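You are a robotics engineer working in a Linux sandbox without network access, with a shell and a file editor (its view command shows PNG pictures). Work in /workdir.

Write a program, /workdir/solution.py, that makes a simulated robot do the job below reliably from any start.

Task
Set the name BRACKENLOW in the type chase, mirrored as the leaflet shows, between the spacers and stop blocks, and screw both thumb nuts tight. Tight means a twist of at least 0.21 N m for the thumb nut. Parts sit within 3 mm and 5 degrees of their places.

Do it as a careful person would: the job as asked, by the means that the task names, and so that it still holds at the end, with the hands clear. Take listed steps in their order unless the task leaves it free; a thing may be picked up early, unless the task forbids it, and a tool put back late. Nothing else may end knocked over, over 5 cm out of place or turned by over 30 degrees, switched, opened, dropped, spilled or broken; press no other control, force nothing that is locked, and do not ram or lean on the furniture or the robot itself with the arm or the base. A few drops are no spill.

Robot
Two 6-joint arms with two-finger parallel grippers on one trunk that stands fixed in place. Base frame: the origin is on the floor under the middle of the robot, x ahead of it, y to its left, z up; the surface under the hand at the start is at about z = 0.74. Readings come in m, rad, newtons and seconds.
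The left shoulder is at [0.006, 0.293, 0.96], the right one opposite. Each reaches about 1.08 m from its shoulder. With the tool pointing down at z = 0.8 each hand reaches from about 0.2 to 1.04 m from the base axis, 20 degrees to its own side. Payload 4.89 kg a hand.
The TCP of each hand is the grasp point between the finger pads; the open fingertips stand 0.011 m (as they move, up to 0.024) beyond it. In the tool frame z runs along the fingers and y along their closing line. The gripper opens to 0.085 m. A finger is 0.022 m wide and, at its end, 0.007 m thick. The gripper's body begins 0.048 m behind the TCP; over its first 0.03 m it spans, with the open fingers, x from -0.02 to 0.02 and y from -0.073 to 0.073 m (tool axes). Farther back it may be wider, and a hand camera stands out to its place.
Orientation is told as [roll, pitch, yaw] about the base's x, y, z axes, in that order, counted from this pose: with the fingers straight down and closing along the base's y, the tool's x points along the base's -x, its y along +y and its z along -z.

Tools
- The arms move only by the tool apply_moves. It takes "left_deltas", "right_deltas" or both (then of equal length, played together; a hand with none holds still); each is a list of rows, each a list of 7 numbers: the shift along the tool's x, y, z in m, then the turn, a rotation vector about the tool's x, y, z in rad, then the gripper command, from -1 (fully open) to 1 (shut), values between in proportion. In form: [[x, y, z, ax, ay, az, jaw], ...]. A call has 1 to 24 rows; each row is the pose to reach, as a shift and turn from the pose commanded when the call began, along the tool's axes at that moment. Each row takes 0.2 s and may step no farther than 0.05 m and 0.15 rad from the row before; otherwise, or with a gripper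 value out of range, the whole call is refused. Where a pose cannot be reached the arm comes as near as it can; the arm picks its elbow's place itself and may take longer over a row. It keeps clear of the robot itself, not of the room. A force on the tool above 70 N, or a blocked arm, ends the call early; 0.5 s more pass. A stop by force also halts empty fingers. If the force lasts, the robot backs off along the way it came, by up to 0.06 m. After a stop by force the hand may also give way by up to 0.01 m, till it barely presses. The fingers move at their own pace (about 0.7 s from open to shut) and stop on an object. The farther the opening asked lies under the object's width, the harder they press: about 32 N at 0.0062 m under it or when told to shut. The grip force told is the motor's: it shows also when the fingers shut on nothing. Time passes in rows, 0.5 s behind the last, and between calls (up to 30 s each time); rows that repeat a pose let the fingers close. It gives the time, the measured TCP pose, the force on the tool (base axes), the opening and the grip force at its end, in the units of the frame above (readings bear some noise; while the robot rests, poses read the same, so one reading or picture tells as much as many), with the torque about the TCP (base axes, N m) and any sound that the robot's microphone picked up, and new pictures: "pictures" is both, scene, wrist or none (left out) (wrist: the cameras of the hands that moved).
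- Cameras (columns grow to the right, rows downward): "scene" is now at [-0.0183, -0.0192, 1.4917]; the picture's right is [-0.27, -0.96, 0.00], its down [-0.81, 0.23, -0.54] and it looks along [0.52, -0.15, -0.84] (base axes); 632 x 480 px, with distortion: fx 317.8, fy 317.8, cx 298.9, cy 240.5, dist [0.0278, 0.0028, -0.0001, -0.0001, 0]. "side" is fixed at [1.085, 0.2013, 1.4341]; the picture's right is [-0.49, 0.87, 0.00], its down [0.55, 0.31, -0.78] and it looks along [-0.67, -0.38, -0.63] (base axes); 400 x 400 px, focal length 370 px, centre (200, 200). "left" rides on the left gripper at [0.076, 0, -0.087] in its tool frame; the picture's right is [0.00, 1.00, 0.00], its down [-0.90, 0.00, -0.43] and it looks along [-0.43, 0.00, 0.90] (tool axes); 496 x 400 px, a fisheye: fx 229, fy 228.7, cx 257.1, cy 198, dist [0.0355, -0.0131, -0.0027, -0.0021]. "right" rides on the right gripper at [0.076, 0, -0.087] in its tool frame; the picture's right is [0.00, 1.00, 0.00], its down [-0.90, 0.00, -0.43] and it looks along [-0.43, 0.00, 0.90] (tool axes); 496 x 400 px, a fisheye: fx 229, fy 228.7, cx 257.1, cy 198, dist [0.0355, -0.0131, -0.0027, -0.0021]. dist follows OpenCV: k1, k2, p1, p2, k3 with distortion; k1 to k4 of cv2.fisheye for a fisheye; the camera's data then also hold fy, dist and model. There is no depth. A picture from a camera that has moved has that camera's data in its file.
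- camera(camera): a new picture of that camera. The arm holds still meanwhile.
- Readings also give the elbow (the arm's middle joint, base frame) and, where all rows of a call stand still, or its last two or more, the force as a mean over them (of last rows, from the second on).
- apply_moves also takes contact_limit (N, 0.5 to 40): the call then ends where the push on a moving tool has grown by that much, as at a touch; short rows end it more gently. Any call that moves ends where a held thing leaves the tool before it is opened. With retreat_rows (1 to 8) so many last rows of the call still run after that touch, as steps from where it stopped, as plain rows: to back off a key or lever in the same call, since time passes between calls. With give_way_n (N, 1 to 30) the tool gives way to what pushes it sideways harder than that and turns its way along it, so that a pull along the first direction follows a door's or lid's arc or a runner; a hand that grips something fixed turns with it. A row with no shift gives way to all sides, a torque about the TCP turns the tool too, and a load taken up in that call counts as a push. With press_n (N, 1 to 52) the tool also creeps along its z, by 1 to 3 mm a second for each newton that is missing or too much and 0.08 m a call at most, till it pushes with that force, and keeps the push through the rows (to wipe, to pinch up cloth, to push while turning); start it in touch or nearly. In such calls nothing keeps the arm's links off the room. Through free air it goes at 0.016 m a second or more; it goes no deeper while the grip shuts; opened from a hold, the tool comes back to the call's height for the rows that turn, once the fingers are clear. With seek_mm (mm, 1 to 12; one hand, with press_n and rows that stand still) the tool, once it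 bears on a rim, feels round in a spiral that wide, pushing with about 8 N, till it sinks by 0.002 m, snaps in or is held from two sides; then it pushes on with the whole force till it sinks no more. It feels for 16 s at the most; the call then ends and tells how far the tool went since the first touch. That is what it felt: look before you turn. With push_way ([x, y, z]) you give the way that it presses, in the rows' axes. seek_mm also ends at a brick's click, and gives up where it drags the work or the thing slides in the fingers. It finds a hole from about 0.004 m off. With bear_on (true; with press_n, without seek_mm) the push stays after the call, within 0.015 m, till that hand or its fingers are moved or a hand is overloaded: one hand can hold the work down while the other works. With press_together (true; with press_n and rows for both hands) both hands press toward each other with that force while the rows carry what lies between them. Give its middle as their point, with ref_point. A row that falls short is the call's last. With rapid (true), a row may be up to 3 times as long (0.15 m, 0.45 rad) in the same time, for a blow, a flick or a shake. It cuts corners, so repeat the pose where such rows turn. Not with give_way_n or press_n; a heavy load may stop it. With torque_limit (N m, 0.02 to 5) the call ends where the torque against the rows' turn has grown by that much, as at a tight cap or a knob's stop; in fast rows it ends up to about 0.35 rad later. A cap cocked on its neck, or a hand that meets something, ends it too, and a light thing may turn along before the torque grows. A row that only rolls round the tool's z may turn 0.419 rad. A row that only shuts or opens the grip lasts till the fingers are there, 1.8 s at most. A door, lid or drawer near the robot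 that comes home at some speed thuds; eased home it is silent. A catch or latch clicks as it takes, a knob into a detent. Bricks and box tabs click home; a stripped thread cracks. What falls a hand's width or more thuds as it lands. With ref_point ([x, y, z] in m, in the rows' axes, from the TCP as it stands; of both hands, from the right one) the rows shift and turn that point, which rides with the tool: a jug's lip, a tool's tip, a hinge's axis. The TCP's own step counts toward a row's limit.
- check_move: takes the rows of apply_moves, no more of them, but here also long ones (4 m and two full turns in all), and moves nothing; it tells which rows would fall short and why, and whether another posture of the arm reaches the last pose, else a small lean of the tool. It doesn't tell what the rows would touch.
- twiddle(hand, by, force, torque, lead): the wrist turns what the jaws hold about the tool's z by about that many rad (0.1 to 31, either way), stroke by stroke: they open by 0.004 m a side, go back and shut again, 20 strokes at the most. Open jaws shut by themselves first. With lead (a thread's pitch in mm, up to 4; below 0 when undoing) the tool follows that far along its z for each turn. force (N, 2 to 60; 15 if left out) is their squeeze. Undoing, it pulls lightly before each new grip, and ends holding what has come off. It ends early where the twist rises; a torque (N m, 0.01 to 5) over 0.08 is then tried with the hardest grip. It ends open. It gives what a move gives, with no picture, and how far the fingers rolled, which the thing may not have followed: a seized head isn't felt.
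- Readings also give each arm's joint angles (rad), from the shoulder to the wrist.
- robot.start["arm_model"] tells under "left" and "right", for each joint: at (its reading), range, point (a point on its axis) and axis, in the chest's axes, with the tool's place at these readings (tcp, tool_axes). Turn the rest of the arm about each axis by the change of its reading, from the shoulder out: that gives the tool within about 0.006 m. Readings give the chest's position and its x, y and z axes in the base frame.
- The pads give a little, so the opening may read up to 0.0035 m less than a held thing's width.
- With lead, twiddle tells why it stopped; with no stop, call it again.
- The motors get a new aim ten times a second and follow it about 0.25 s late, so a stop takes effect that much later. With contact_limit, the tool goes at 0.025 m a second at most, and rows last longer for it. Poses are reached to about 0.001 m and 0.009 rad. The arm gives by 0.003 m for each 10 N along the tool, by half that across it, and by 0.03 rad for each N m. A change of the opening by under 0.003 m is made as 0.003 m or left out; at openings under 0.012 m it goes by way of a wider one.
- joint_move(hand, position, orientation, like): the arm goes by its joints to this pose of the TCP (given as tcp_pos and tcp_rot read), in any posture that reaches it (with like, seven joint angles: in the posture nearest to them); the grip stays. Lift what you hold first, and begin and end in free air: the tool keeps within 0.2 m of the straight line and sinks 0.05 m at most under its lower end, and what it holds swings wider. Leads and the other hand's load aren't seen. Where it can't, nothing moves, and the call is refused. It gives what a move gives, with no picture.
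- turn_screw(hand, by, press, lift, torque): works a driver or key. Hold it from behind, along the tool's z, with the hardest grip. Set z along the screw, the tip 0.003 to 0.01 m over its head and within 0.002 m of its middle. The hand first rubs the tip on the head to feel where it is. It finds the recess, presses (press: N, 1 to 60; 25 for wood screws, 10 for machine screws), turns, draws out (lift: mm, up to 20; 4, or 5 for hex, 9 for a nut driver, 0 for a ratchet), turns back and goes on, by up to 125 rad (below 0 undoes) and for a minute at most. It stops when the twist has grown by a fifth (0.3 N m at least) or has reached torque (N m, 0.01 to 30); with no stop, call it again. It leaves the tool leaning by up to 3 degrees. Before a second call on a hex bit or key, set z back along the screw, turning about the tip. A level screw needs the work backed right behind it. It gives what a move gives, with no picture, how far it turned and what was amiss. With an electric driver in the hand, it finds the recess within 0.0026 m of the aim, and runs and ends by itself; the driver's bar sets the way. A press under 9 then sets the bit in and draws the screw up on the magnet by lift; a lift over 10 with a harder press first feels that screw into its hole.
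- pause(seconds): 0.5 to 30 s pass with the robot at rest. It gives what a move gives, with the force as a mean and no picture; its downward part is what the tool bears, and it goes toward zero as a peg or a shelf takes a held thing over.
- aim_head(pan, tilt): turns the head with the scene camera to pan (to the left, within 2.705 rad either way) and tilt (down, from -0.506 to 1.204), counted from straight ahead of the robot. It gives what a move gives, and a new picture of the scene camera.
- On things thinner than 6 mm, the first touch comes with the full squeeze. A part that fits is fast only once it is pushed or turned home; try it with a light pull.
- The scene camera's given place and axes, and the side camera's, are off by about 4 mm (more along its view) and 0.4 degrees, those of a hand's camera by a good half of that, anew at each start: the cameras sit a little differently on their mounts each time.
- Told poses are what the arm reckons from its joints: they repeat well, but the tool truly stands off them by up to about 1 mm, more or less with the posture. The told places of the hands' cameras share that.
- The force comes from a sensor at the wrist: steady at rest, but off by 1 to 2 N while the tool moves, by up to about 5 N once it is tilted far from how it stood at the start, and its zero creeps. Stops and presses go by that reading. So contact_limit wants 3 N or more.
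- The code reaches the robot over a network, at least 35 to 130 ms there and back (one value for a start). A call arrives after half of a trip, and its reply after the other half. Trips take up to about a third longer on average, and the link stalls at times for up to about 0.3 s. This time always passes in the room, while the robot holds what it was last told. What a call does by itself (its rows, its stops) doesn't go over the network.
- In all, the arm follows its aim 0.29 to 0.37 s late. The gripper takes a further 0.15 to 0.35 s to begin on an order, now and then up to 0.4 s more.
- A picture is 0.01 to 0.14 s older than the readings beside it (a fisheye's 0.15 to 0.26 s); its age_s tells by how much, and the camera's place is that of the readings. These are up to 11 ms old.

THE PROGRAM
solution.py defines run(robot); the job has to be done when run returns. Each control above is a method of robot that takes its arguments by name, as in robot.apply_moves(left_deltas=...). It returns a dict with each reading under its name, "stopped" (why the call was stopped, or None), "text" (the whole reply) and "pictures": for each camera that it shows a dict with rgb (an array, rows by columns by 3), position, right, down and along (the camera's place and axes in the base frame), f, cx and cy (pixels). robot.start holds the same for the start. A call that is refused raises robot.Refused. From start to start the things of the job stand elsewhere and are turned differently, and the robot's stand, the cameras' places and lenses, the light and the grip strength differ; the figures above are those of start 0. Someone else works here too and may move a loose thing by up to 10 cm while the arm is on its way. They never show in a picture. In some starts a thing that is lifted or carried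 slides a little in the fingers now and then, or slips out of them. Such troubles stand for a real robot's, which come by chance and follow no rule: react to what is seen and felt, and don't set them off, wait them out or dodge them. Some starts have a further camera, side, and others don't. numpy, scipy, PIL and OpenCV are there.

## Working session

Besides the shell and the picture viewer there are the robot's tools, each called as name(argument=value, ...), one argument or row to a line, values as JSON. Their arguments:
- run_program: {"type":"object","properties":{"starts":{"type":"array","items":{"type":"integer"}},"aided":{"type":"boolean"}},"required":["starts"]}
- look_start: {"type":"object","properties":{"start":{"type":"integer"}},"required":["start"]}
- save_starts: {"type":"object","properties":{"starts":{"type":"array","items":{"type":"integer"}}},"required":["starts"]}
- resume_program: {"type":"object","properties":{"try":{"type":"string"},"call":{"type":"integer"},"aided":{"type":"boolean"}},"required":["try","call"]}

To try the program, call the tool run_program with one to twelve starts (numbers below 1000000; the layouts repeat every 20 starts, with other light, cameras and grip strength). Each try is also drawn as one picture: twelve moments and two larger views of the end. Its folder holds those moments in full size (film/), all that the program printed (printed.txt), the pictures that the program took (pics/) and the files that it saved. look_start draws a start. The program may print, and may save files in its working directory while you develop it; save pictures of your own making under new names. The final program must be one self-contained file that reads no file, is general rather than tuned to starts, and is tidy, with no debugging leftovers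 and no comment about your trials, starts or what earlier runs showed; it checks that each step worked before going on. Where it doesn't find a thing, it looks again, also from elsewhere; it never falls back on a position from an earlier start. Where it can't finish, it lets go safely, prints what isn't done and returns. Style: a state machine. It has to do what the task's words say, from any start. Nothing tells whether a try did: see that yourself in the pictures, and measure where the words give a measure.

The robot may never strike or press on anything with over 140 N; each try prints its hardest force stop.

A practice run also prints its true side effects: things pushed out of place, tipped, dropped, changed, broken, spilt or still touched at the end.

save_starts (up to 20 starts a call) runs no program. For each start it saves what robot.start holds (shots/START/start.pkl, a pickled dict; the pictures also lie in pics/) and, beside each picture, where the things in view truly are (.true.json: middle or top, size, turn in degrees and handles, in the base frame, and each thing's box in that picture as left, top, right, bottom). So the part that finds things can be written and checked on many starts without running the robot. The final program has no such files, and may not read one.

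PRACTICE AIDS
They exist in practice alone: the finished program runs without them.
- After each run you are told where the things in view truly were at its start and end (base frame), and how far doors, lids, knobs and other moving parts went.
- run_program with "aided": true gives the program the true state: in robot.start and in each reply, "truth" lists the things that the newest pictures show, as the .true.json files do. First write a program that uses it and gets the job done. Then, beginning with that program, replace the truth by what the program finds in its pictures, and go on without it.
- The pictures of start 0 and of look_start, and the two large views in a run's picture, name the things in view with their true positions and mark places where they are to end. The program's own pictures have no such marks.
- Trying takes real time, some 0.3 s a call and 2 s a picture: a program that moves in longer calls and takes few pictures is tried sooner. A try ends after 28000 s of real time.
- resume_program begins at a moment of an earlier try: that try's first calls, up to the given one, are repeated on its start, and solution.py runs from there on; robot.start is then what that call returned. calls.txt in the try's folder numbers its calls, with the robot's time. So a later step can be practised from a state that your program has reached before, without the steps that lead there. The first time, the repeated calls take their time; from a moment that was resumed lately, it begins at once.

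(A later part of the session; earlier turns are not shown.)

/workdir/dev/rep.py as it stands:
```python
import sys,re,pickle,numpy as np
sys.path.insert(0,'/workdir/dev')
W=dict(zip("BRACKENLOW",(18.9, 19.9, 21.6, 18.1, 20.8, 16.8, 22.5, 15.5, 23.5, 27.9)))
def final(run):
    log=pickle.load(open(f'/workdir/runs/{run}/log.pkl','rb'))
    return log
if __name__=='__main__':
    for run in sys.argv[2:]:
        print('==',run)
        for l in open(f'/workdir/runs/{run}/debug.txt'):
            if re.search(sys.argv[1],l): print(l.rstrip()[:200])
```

```bash
cd /workdir; python dev/rep.py 'held|stopped|seek|PRINT|calib|seat|proof|False' 012_start3 012_start13 | cut -c1-150; python dev/rep.py . 012_start8 | cut -c1-190 | head -60
```

```text
== 012_start3
#25 calibrated right 0.1099 0.7436 [-1.3 -0.1 -2.2 | -9 2 -3]
#33 held 0.6210 [0.5 0.0 0.0 | 0 0 0] 0.6353 [-1.0 0.0 2.3 | 0 -24 -0]
#35 stopped at 0.0300 [0.8, -0.1, 0.4] [0.02, 0.07, 0.01]
#36 seek stopped in row 3 (right hand): it sank and bears again, or is held from two sides; the commanded pose is now the measured one 0.0181 [132.9 0
#37 stopped at 0.0181 [0.0, -0.2, 0.2] [0.04, 0.0, 0.01]
#38 seek stopped in row 3 (right hand): it sank and bears again, or is held from two sides; the commanded pose is now the measured one 0.0082 [133.4 0
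#42 seat block 0.6041 [0.1 0.3 20.0 | 0 0 12]
#48 grip 0.0320 [0.7, -0.4, 0.2] [-0.0003, -0.0, 0.0004] False
#62 held 0.6407 [0.7 0.0 0.0 | 0 -0 0] 0.6578 [-0.8 0.0 2.1 | 0 -20 0]
#65 stopped at 0.0178 [0.6, 0.2, 0.2] [-0.03, 0.11, 0.01]
#66 seek stopped in row 3 (right hand): it sank and bears again, or is held from two sides; the commanded pose is now the measured one 0.0078 [-131.5 
#70 seat block 0.6345 [0.2 0.2 20.0 | 0 0 39]
#78 held 0.5439 [0.2 0.0 0.0 | -0 0 -0] 0.5548 [-2.0 0.0 2.9 | -0 -14 -0]
#82 pushed False 0.0007 [0.3, 0.0, -0.5]
#83 pushed False -0.0005 [0.3, 1.0, -1.0]
#86 seat spacer 0.7082 [0.2 -0.2 17.8 | 0 0 -9]
#94 held 0.9167 [0.4 0.0 0.0 | -0 -0 -0] 0.9190 [-1.6 0.0 2.6 | -0 -12 -0]
#98 pushed False 0.0002 [0.5, 0.7, -1.3]
#101 seat W 0.9718 [-0.5 -0.2 19.7 | 0 0 1]
#109 held 0.9178 [0.1 0.0 0.0 | 0 0 -0] 0.9183 [-1.4 0.0 1.9 | 0 -9 -0]
#113 pushed False 0.0003 [0.3, 0.2, -1.4]
#116 seat O 0.9703 [-0.3 -0.0 19.7 | 0 0 113]
#124 held 0.8888 [0.6 0.0 0.0 | 0 -0 0] 0.9201 [-1.1 0.0 3.1 | 0 76 -0]
#128 pushed False 0.0010 [0.8, 0.1, -0.9]
#129 pushed False -0.0002 [0.5, 0.2, -0.8]
#132 seat L 0.9664 [0.1 0.5 19.7 | 0 0 17]
#140 held 0.9421 [0.6 0.0 0.0 | 0 -0 0] 0.9417 [-2.5 0.0 3.8 | 0 -34 0]
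#144 pushed False 0.0005 [0.1, 0.0, -1.1]
#147 seat N 0.9649 [-0.8 0.3 19.7 | 0 0 -5]
#155 held 0.7285 [0.4 -0.0 0.0 | -0 -0 0] 0.8019 [-0.5 -0.0 3.3 | -0 132 0]
#159 pushed False 0.0003 [0.2, 0.7, -0.7]
#162 seat E 0.9656 [0.3 0.1 19.7 | 0 0 -18]
#170 held 0.7133 [0.3 0.0 0.0 | -0 0 0] 0.8247 [-1.4 0.0 4.1 | 0 107 0]
#174 pushed False 0.0001 [0.8, 1.8, -0.7]
#177 seat K 0.9741 [-0.2 -0.3 19.7 | 0 0 0]
#185 held 0.7071 [0.5 0.0 0.0 | 0 -0 -0] 0.7681 [0.5 -0.0 2.2 | -0 109 -0]
#189 pushed False 0.0003 [0.6, 1.0, -0.6]
#192 seat C 0.9741 [-1.0 0.6 19.7 | 0 0 26]
#200 held 0.8590 [-0.0 0.0 0.0 | 0 0 -0] 0.8718 [-3.4 -0.0 4.8 | 0 19 -0]
#204 pushed False 0.0000 [-0.2, 0.7, -0.9]
#207 seat A 0.9735 [0.1 0.3 19.7 | 0 0 4]
#215 held 0.8199 [-0.1 -0.0 0.0 | -0 0 -0] 0.8230 [-3.1 -0.0 4.1 | -0 -5 0]
#219 pushed False 0.0008 [0.1, 0.9, -0.3]
#220 pushed False -0.0003 [0.3, 0.7, -0.5]
#223 seat R 0.9721 [0.3 0.3 19.7 | 0 0 2]
#231 held 0.6683 [0.2 0.0 0.0 | 0 0 -0] 0.7048 [-1.1 0.0 2.6 | -0 78 -0]
#235 pushed False 0.0001 [1.0, 0.9, -0.7]
#238 seat B 0.9705 [-0.2 0.1 19.7 | 0 0 13]
#246 held 0.6152 [0.9 -0.0 -0.0 | -0 -0 -0] 0.6274 [-0.0 -0.0 1.1 | -0 -39 -0]
#252 seat spacer 0.7314 [0.3 -0.1 17.9 | 0 0 -15]
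#260 held 0.5145 [0.4 0.0 0.0 | 0 0 -0] 0.6023 [-4.5 -0.0 5.0 | -0 -141 -0]
#263 seek stopped in row 3 (right hand): it sank and bears again, or is held from two sides; the commanded pose is now the measured one 0.0395 [133.1 
#272 proof stopped in row 2 (right hand): the torque grew by the amount asked; the commanded pose is now the measured one -0.0170 [-0.08, 0.18, -0.13]
#275 seat nut 0.5852 [-0.1 0.3 39.5 | 0 0 4]
#290 calibrated left 0.1045 0.7432 [-0.7 -1.0 -3.1 | -4 4 -5]
#298 held 0.4879 [-0.2 0.0 0.0 | -0 0 0] 0.5747 [-5.4 0.0 5.6 | -0 -137 0]
#301 seek None 0.0392 [-133.5 0.1 46.8 | 1 -5 1420]
#310 proof stopped in row 2 (left hand): the torque grew by the amount asked; the commanded pose is now the measured one -0.0100 [0.24, -0.16, -0.13]
#313 seat nut 0.5396 [-0.1 -1.1 39.5 | 0 0 1]
#314 PRINT The name is set and locked.
#314 PRINT cpu 18.0000
== 012_start13
#25 calibrated right 0.1145 0.7427 [1.5 1.3 2.4 | -5 2 3]
#34 held 0.7309 [0.3 0.0 0.0 | 0 -0 0] 0.7397 [-0.5 -0.0 1.1 | 0 -22 -0]
#40 seat block 0.6364 [-0.5 -0.3 20.0 | 0 0 19]
#48 held 0.7592 [-0.7 0.0 0.0 | 0 -0 0] 0.7670 [-1.4 0.0 1.2 | 0 -17 0]
#54 seat block 0.6667 [0.2 -0.1 20.0 | 0 0 24]
#62 held 0.5477 [0.2 0.0 0.0 | 0 -0 0] 0.5625 [-1.4 0.0 2.0 | 0 -9 0]
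#66 pushed False 0.0008 [-0.1, 0.0, -0.8]
#67 pushed False -0.0008 [-0.5, 0.1, -0.6]
#70 seat spacer 0.7307 [0.2 0.2 17.9 | 0 0 14]
#78 held 0.9250 [-0.3 0.0 0.0 | 0 0 -0] 0.9292 [-0.9 0.0 0.6 | -0 -15 -0]
#82 pushed False 0.0006 [0.2, 0.7, -1.0]
#83 pushed False 0.0001 [0.3, -0.4, -1.1]
#86 seat W 0.9786 [0.6 0.5 19.7 | 0 0 -3]
#94 held 0.9483 [0.3 0.0 0.0 | 0 0 0] 0.9497 [-1.4 -0.0 2.1 | -0 -13 0]
#98 pushed False 0.0005 [-0.2, 0.5, -1.1]
#101 seat O 0.9819 [-0.8 0.6 19.7 | 0 0 15]
#109 held 0.9051 [-0.1 -0.0 0.0 | 0 0 -0] 0.9445 [-1.8 -0.0 3.7 | 0 86 -0]
#112 stopped at 0.0172 [-0.1, -0.6, -0.6] [-0.01, 0.01, -0.02]
#113 seek stopped in row 3 (right hand): it sank and bears again, or is held from two sides; the commanded pose is now the measured one 0.0084 [40.4 -
#116 pushed False 0.0007 [-1.5, 2.6, 0.1]
#117 pushed False -0.0002 [-2.0, 2.6, 0.2]
#120 seat L 0.9804 [1.1 -0.3 19.7 | 0 0 14]
#128 held 0.9219 [0.3 0.0 0.0 | -0 -0 0] 0.9231 [-1.2 0.0 1.8 | 0 -14 0]
#132 pushed False 0.0002 [0.0, 0.3, -0.6]
#135 seat N 0.9721 [-0.5 -0.1 19.7 | 0 0 -11]
#143 held 0.7557 [0.4 0.0 -0.0 | -0 -0 0] 0.8512 [-1.1 0.0 3.4 | -0 113 0]
#147 pushed False 0.0007 [-0.2, 0.1, -0.2]
#148 pushed False -0.0001 [-0.1, 0.2, -0.8]
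#151 seat E 0.9723 [0.4 0.4 19.7 | 0 0 20]
#159 held 0.7528 [0.1 0.0 -0.0 | -0 -0 0] 0.8640 [-2.6 -0.0 4.6 | -0 55 0]
#163 pushed False 0.0006 [0.2, 0.1, 0.7]
#164 pushed False -0.0001 [-0.7, 0.7, -0.3]
#167 seat K 0.9744 [0.8 0.0 19.7 | 0 0 -0]
#175 held 0.7643 [0.7 0.0 -0.0 | 0 -0 -0] 0.7873 [-0.7 -0.0 2.9 | 0 38 -0]
#179 pushed False 0.0002 [-0.3, 0.6, 0.1]
#182 seat C 0.9777 [-0.8 0.1 19.7 | 0 0 5]
#190 held 0.8661 [0.1 -0.0 -0.0 | 0 0 -0] 0.8920 [-1.0 0.0 2.1 | 0 60 -0]
#194 pushed False 0.0001 [-0.5, -0.1, -0.6]
#197 seat A 0.9801 [0.0 0.1 19.7 | 0 0 -5]
#205 held 0.8600 [-0.1 0.0 0.0 | -0 -0 -0] 0.8840 [-2.6 0.0 3.7 | -0 3 0]
#209 pushed False 0.0003 [0.2, 0.7, 0.4]
#212 seat R 0.9723 [-0.1 0.3 19.7 | 0 0 -6]
#220 held 0.7171 [0.4 -0.0 -0.0 | 0 0 -0] 0.7350 [-1.6 -0.0 3.1 | -0 23 0]
#224 pushed False 0.0005 [-0.7, 0.3, 0.7]
#227 seat B 0.9726 [-0.6 0.5 19.7 | 0 0 18]
#235 held 0.6706 [1.1 -0.0 0.0 | -0 -0 0] 0.6798 [0.2 -0.0 1.1 | -0 -24 0]
#241 seat spacer 0.7830 [-0.7 -0.2 17.9 | 0 0 14]
#249 held 0.5634 [0.1 -0.0 0.0 | -0 -0 0] 0.6930 [-4.6 -0.0 5.1 | -0 -144 0]
#260 proof stopped in row 2 (right hand): the torque grew by the amount asked; the commanded pose is now the measured one -0.0370 [-0.05, 0.05, -0.45]
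#263 seat nut 0.5311 [0.4 -1.3 39.5 | 0 0 0]
#278 calibrated left 0.1398 0.7428 [1.4 -3.4 -0.7 | -5 2 -5]
#286 held 0.5063 [0.0 -0.0 0.0 | 0 -0 -0] 0.5664 [-5.4 -0.0 5.7 | 0 -126 -0]
#297 proof stopped in row 2 (left hand): the torque grew by the amount asked; the commanded pose is now the measured one -0.0230 [0.16, -0.07, -0.22]
#300 seat nut 0.5501 [-0.4 -1.3 39.5 | 0 0 3]
#301 PRINT The name is set and locked.
#301 PRINT cpu 14.9000
== 012_start8
#25 calibrated right 0.1093 0.7427 [2.7 1.1 -8.5 | -8 1 4]
#25 found [('nut', [0.634, -0.323]), ('O', [0.574, -0.228]), ('N', [0.352, -0.142]), ('K', [0.642, -0.204]), ('W', [0.443, -0.164]), ('block', [0.508, -0.363]), ('A', [0.255, -0.266]), ('B',
#26 look block 0.5272 [0.5 0.4 0.0 | 0 0 14]
#31 grip 0.0252 [0.0, 1.4, 0.8] [-0.0001, 0.0001, 0.0001] True
#33 chase 0.7459 [0.0 -0.1 0.0 | 0 0 0]
#33 held 0.7074 [0.5 0.0 0.0 | 0 0 0] 0.7173 [-0.3 0.0 1.1 | 0 -23 0]
#36 down [0.9, 0.9, -0.1] [132.9 -0.0 20.5 | -4 0 0]
#39 chase 0.5804 [0.2 0.1 0.0 | 0 0 -1]
#39 seat block 0.6602 [-0.7 0.1 20.0 | 0 0 24]
#54 calibrated left 0.0854 0.7432 [-1.8 -1.7 -1.2 | -5 -1 -0]
#56 look block 0.5178 [0.8 -0.1 0.0 | 0 0 10]
#61 grip 0.0252 [0.5, -0.4, 0.4] [-0.0002, -0.0005, 0.0003] True
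#63 chase 0.6326 [0.4 -0.1 0.0 | 0 0 -2]
#63 held 0.6716 [0.0 0.0 0.0 | 0 -0 0] 0.6878 [-1.8 0.0 2.6 | -0 -31 0]
#66 down [1.0, -0.5, -0.4] [-132.9 0.1 20.7 | -6 5 3142]
#69 chase 0.5365 [-0.1 0.1 0.0 | 0 0 2]
#69 seat block 0.6120 [0.1 0.3 20.0 | 0 0 30]
#73 look spacer 0.7244 [0.9 -0.1 0.0 | 0 0 4]
#78 grip 0.0252 [-0.1, -0.1, 0.4] [0.0007, 0.0007, 0.0004] True
#80 chase 0.6879 [-0.5 0.4 0.0 | 0 0 2]
#80 held 0.5802 [0.5 0.0 0.0 | -0 0 -0] 0.6048 [-1.5 -0.0 2.9 | 0 14 -0]
#83 down [0.7, 0.5, 0.1] [107.9 0.0 18.4 | 0 2 -0]
#84 pushed False 0.0001 [-0.4, -1.4, 0.1]
#87 chase 0.5717 [-0.0 -0.6 0.0 | 0 0 -2]
#87 seat spacer 0.7441 [-0.6 0.3 17.9 | 0 0 -5]
#88 look W 0.9559 [0.0 -0.2 0.0 | 0 0 11]
#93 grip 0.0252 [-0.3, 0.5, 0.5] [0.0, 0.0003, 0.0004] True
#95 chase 0.6979 [3.8 0.4 0.0 | 0 0 -1]
#95 held 0.9260 [-0.2 0.0 0.0 | 0 0 0] 0.9296 [-1.2 0.0 1.2 | 0 -11 0]
#98 stopped at 0.0272 [-0.6, 0.7, 1.0] [-0.13, -0.08, 0.0]
#99 seek None 0.0270 [87.3 1.4 38.8 | -6 0 3128]
#100 stopped at 0.0269 [-0.5, 1.0, 1.3] [-0.12, -0.11, 0.0]
#101 seek None 0.0266 [84.8 0.6 38.5 | 1 -17 3123]
#102 stopped at 0.0268 [0.0, 1.1, 0.7] [-0.05, 0.07, 0.01]
#103 seek stopped in row 3 (right hand): it sank and bears again, or is held from two sides; the commanded pose is now the measured one 0.0077 [79.7 0.3 19.9 | -28 -33 -3137]
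#104 down [-0.4, -1.0, -0.6] [79.7 0.8 20.6 | -28 3 -3137]
#105 pushed True 0.0104 [-1.1, -0.4, 0.4]
#106 pushed True 0.0104 [-1.3, 0.4, 0.0]
#107 pushed True 0.0104 [-0.8, -0.2, 0.2]
#110 chase 0.4949 [-0.0 -0.1 0.0 | 0 0 1]
#110 seat W 0.5727 [0.8 0.6 19.7 | 0 0 -50]
#111 look O 0.9484 [-0.3 0.0 0.0 | 0 0 15]
#116 grip 0.0252 [-1.1, 1.4, -0.1] [0.0003, 0.0005, 0.0002] True
#118 chase 0.6424 [-0.0 0.1 0.0 | 0 0 -1]
#118 held 0.8952 [0.5 -0.0 -0.0 | 0 -0 -0] 0.9018 [-0.8 0.0 1.8 | -0 -1 -0]
#121 stopped at 0.0314 [0.3, -0.1, 1.9] [0.01, 0.04, 0.01]
#122 seek None 0.0311 [60.9 1.4 42.8 | -3 0 3122]
#123 stopped at 0.0316 [-0.3, 0.1, 0.6] [0.07, -0.11, 0.0]
#124 seek None 0.0312 [60.1 3.0 43.1 | -8 19 3124]
#125 stopped at 0.0311 [0.5, 0.0, -0.2] [-0.02, 0.01, 0.01]
#126 seek None 0.0314 [59.4 3.0 43.2 | -11 -3 3118]
#127 stopped at 0.0314 [1.0, 0.6, 2.1] [-0.09, 0.04, 0.01]
#128 seek None 0.0310 [57.9 4.4 42.9 | -8 13 3123]
#129 stopped at 0.0310 [0.5, 0.9, 1.4] [-0.15, 0.0, 0.01]
#130 seek None 0.0311 [56.1 6.3 42.9 | -0 8 3141]
#130 PRINT insert: the O does not go into the chase
#140 found [('nut', [0.634, -0.323]), ('N', [0.352, -0.142]), ('A', [0.255, -0.266]), ('K', [0.642, -0.205]), ('R', [0.501, -0.136]), ('B', [0.51, -0.196]), ('C', [0.63, -0.133]), ('L', [0.5
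#146 look O 0.9648 [0.3 -0.0 -0.0 | 0 0 46]
#151 grip 0.0252 [-0.4, -0.1, 1.5] [0.0004, -0.0001, 0.0004] True
```

```bash
cd /workdir && cat build.sh && wc -l src/*.py && cat src/p0_head.py | cut -c1-200 && cat src/p1_geom.py src/p2_view.py
```

```text
#!/bin/bash
cd /workdir
cat src/p[0-9]*.py > solution.py
if [ "$1" = dev ]; then cat src/dev_log.py >> solution.py; fi
python -m py_compile solution.py && wc -l solution.py
   32 src/dev_log.py
   70 src/p0_head.py
   82 src/p1_geom.py
  101 src/p2_view.py
  112 src/p30_model.py
  218 src/p35_find.py
  169 src/p4_hand.py
  157 src/p5_plan.py
  323 src/p6_job.py
 1264 total
"""Set the name BRACKENLOW in the type chase and screw both thumb nuts tight.

The hand cameras find the parts by fitting models of them to the pictures.  A state
machine then fetches one part at a time in the leaflet's order, feels it into its
place and checks the result before it goes on.

Lengths are in metres and angles in radians.  Poses are 4 x 4 matrices in the base
frame, but with heights counted from the mat.
"""
import itertools
from dataclasses import dataclass

import cv2
import numpy as np
from scipy.optimize import least_squares
from scipy.spatial.transform import Rotation

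MM = 0.001
NAME = "BRACKENLOW"
TABLE_HEIGHT = 0.74

# Parts: length along the line, depth across it, and height.
DEPTH = 25 * MM
TYPE_HEIGHT = 23.3 * MM
SHOULDER_HEIGHT = 21.8 * MM
LETTER_WIDTHS = dict(zip(NAME, (18.9, 19.9, 21.6, 18.1, 20.8, 16.8, 22.5, 15.5, 23.5, 27.9)))
SIZES = {letter: np.array([width * MM, DEPTH, TYPE_HEIGHT])
         for letter, width in LETTER_WIDTHS.items()}
SIZES["spacer"] = np.array([12.0, 25.0, 19.7]) * MM
SIZES["block"] = np.array([32.0, 25.0, 24.0]) * MM
SIZES["nut"] = np.array([28.0, 28.0, 15.0]) * MM
HOLE_RADII = {"block": 4.5 * MM, "nut": 4.0 * MM}

# The chase's frame lies on the mat under its middle.  Its x runs from the B to the W,
# and the handle is on its -y side.
CHASE_LENGTH, CHASE_WIDTH = 315 * MM, 56 * MM
RIM, FLOOR = 18 * MM, 8 * MM
STUD_X, STUD_TOP = 133 * MM, 45 * MM
SHAFT_Y, SHAFT_LENGTH, SHAFT_WIDTH = -41 * MM, 28 * MM, 12 * MM
HANDLE_Y, HANDLE_LENGTH, HANDLE_WIDTH = -94 * MM, 80 * MM, 22 * MM

# Outlines of the mirrored glyphs in tenths of a millimetre; holes follow a slash.
GLYPHS = {
    "B": "-20,103 -46,96 -63,83 -70,67 -72,38 -50,6 -77,-17 -82,-42 -77,-70 -63,-88 -44,-99 "
         "-19,-104 77,-103 82,-100 81,95 77,104 / -19,-13 37,-13 41,-19 41,-70 -25,-69 -40,-54 "
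         "-41,-33 -33,-21 / 37,70 41,62 41,22 -2,21 -22,24 -31,37 -29,60 -15,70",
    "R": "-34,103 -56,92 -72,77 -81,57 -79,21 -68,0 -48,-14 -42,-21 -85,-96 -87,-104 -44,-104 "
         "-5,-33 2,-25 41,-26 43,-89 44,-104 78,-105 85,-99 84,102 75,104 / -14,69 40,67 42,46 "
         "41,10 9,10 -27,13 -40,31 -38,54 -25,66",
    "A": "-22,103 -93,-99 -90,-102 -53,-104 -36,-56 -32,-51 25,-52 37,-52 57,-104 93,-104 "
         "93,-89 68,-23 66,-11 43,53 29,99 18,105 / 2,66 28,-16 -23,-16 -24,-13",
    "C": "-20,104 -53,89 -70,66 -76,51 -61,40 -47,38 -25,66 -4,70 18,64 33,44 40,21 41,-18 "
         "29,-52 11,-66 -10,-70 -31,-60 -47,-33 -70,-40 -78,-51 -65,-76 -45,-94 -22,-103 "
         "3,-104 39,-94 63,-67 74,-32 77,12 72,43 61,71 43,90 18,102",
    "K": "-80,105 -76,91 -15,25 -8,12 -91,-99 -81,-105 -43,-102 14,-22 26,-13 46,-29 46,-103 "
         "75,-105 87,-102 88,-73 89,102 64,104 47,102 46,32 42,18 -38,104",
    "E": "-60,103 -65,95 -64,75 -59,70 29,68 34,65 33,24 29,18 -53,18 -57,12 -57,-8 -52,-16 "
         "29,-16 32,-22 33,-64 28,-68 10,-69 -66,-69 -71,-75 -70,-102 -53,-104 69,-104 71,-86 "
         "71,100 64,103",
    "N": "40,102 -50,-43 -55,-38 -55,97 -63,104 -100,102 -100,-69 -98,-106 -61,-62 42,39 56,50 "
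         "57,-99 61,-103 100,-104 100,-29 98,99 95,104",
    "L": "35,105 27,100 27,-64 21,-68 -59,-70 -65,-74 -65,-104 59,-104 65,-99 65,71 64,102",
    "O": "-13,105 -44,97 -64,87 -83,69 -99,38 -106,-12 -91,-56 -71,-81 -46,-96 -24,-103 "
         "11,-105 55,-94 87,-67 101,-33 104,-9 102,26 94,55 70,84 34,101 / -8,69 15,68 35,59 "
         "49,44 58,27 59,-11 52,-38 36,-58 18,-68 -9,-70 -28,-64 -47,-47 -57,-22 -57,18 -48,45 "
         "-30,62",
    "W": "95,105 86,101 57,-45 53,-41 22,100 15,104 -22,103 -53,-47 -60,-26 -85,99 -90,103 "
         "-118,103 -125,99 -86,-71 -77,-105 -35,-105 -29,-101 0,45 8,21 33,-104 65,-105 "
         "82,-101 125,94 124,103",
}


# ---------------------------------------------------------------- geometry

def pose(position=(0, 0, 0), yaw=0.0):
    matrix = np.eye(4)
    matrix[:3, :3] = Rotation.from_rotvec([0, 0, yaw]).as_matrix()
    matrix[:3, 3] = position
    return matrix


def nudged(base, steps):
    """The pose shifted and turned in its own axes by each (x, y, z, rx, ry, rz)."""
    steps = np.asarray(steps, float)
    moves = np.zeros(steps.shape[:-1] + (4, 4))
    moves[..., :3, :3] = Rotation.from_rotvec(steps[..., 3:]).as_matrix()
    moves[..., :3, 3] = steps[..., :3]
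    moves[..., 3, 3] = 1
    return base @ moves


def transform(poses, points):
    """Points given in the frame of each pose, in that pose's parent frame."""
    return np.asarray(points) @ np.swapaxes(poses[..., :3, :3], -1, -2) + (
        poses[:3, 3] if poses.ndim == 2 else poses[:, None, :3, 3])


def relative(frame, other):
    return np.linalg.inv(frame) @ other


def yaw_of(matrix):
    return float(np.arctan2(matrix[1, 0], matrix[0, 0]))


def wrap(angle, period=2 * np.pi):
    return (angle + period / 2) % period - period / 2


def distance(a, b):
    """Level distance between two points."""
    return float(np.hypot(a[0] - b[0], a[1] - b[1]))


def direction(yaw):
    return np.array([np.cos(yaw), np.sin(yaw)])


def rectangle(length, width):
    return np.array([[1, -1], [1, 1], [-1, 1], [-1, -1]]) * [length / 2, width / 2]


def circle(radius, count):
    return radius * direction(np.arange(count) * 2 * np.pi / count).T


def laid_out(frame, outline):
    """A level outline given in a frame, in that frame's parent."""
    return outline @ frame[:2, :2].T + frame[:2, 3]


def gap(a, b):
    """How far two convex outlines lie apart at least; negative where they overlap."""
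    edges = np.r_[np.roll(a, 1, 0) - a, np.roll(b, 1, 0) - b]
    normals = edges[:, ::-1] * [1, -1] / (np.linalg.norm(edges, axis=1, keepdims=True) + 1e-12)
    a, b = a @ normals.T, b @ normals.T
    return max((a.min(0) - b.max(0)).max(), (b.min(0) - a.max(0)).max())


def best_pose(score, start, spans, steps, rounds=4):
    """Maximises score(poses) on a grid round the start, then on ever finer ones."""
    steps = np.array(steps, float)
    counts = [int(round(span / step)) if step else 0 for span, step in zip(spans, steps)]
    best, value = start, -1.0
    for _ in range(2 * rounds + 1):
        grid = np.array(list(itertools.product(*[range(-n, n + 1) for n in counts]))) * steps
        poses = nudged(best, grid)
        values = np.concatenate([score(poses[i:i + 600]) for i in range(0, len(poses), 600)])
        best, value = poses[values.argmax()], float(values.max())
        counts = [1 if step else 0 for step in steps]
        steps *= 0.65
    return best, value


# ---------------------------------------------------------------- pictures

MAT_COLOUR = np.array([80, 105, 87])


def balanced(picture):
    """The picture with its colours scaled so that the green mat looks as it should."""
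    rgb = cv2.GaussianBlur(picture["rgb"].astype(np.float32), (0, 0), 0.6)
    red, green, blue = cv2.split(np.log(rgb + 3))
    on_mat = (green - (red + blue) / 2 > 0.13) & (np.abs(red - blue) < 0.7) & (green > 3.6)
    if on_mat.sum() < 1500:
        return rgb
    return rgb * (MAT_COLOUR / np.median(rgb[on_mat], 0)).astype(np.float32)


def greenness(rgb):
    """How far green stands out over red and blue, whatever the brightness."""
    return (rgb[..., 1] - np.maximum(rgb[..., 0], rgb[..., 2])) / (rgb[..., 1] + 12)


def tint(rgb):
    """Red and blue against green; zero for grey."""
    return np.log(rgb[..., [0, 2]] + 20) - np.log(rgb[..., [1]] + 20)


def plane_grid(frame, half_x, half_y, cell):
    """Points of a frame's xy plane, with rows along y and columns along x."""
    xs = np.arange(-round(half_x / cell), round(half_x / cell) + 1) * cell
    ys = np.arange(-round(half_y / cell), round(half_y / cell) + 1) * cell
    x, y = np.meshgrid(xs, ys)
    return transform(frame, np.dstack([x, y, np.zeros_like(x)]))


def sample(image, pixels):
    pixels = pixels.astype(np.float32)
    return cv2.remap(image, pixels[..., 0], pixels[..., 1], cv2.INTER_LINEAR)


def find_mat(picture):
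    """Corners of the green mat as the head camera sees it, or None."""
    points = plane_grid(pose([0.55, 0, TABLE_HEIGHT]), 0.45, 0.8, 4 * MM)
    axes = np.array([picture["right"], picture["down"], picture["along"]])
    rays = (points - picture["position"]) @ axes.T
    flat = rays[..., :2] / np.maximum(rays[..., 2:], 0.05)
    k1, k2 = picture.get("dist", (0, 0))[:2]
    square = (flat ** 2).sum(-1, keepdims=True)
    pixels = flat * (1 + k1 * square + k2 * square ** 2) * picture["f"]
    rgb = sample(balanced(picture), pixels + [picture["cx"], picture["cy"]])
    green = (greenness(cv2.blur(rgb, (3, 3))) > 0.08).astype(np.uint8)
    green = cv2.morphologyEx(green, cv2.MORPH_OPEN, np.ones((3, 3)))
    green = cv2.morphologyEx(green, cv2.MORPH_CLOSE, np.ones((7, 7)))
    count, labels, stats, _ = cv2.connectedComponentsWithStats(green)
    if count < 2 or stats[1:, cv2.CC_STAT_AREA].max() < 3000:
        return None
    mat = labels == 1 + stats[1:, cv2.CC_STAT_AREA].argmax()
    return cv2.boxPoints(cv2.minAreaRect(points[mat][:, :2].astype(np.float32))).astype(float)


class View:
    """A hand camera's fisheye picture with the tool pose that it was taken from."""

    def __init__(self, picture, hand):
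        self.hand, self.tool, self.opening = hand, hand.tool.copy(), hand.opening
        self.mat_height = hand.mat_height
        self.focal = np.array([picture["f"], picture["fy"]])
        self.centre = np.array([picture["cx"], picture["cy"]])
        self.lens = picture["dist"]
        self.rgb = balanced(picture)
        self.gold = self.rgb[..., 0] - 0.7 * self.rgb[..., 2]
        self.colour = np.dstack([np.log(self.rgb + 20).mean(-1),
                                 1.6 * cv2.GaussianBlur(tint(self.rgb), (0, 0), 0.7)])

    @property
    def camera(self):
        """The camera's pose, by all that the hand has since learnt about itself."""
        camera = self.tool @ self.hand.mount
        camera[2, 3] += self.mat_height - self.hand.mat_height
        return camera

    def project(self, points):
        camera = self.camera
        rays = (points - camera[:3, 3]) @ camera[:3, :3]
        radius = np.hypot(rays[..., 0], rays[..., 1]) + 1e-12
        angle = np.arctan2(radius, rays[..., 2])
        square = np.minimum(angle, 1.3) ** 2
        bent = angle * (1 + square * np.polyval(self.lens[::-1], square))
        return rays[..., :2] * (bent / radius)[..., None] * self.focal + self.centre

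    def shows(self, pixels):
        """Which pixels lie in the picture and clear of the gripper."""
        across, down = np.moveaxis(pixels - self.centre, -1, 0)
        inside = (pixels[..., 1] > 2) & (np.hypot(across, down) < 1.03 * self.focal[0])
        between = (np.abs(across) < self.focal[0] * self.opening / 0.25 + 2) & (down < 120)
        return inside & ((down < 18) | between)

    def flat(self, image, points):
        """The image at a grid of points, and which of them can be seen."""
        pixels = self.project(points)
        return sample(image, pixels), self.shows(pixels)
```

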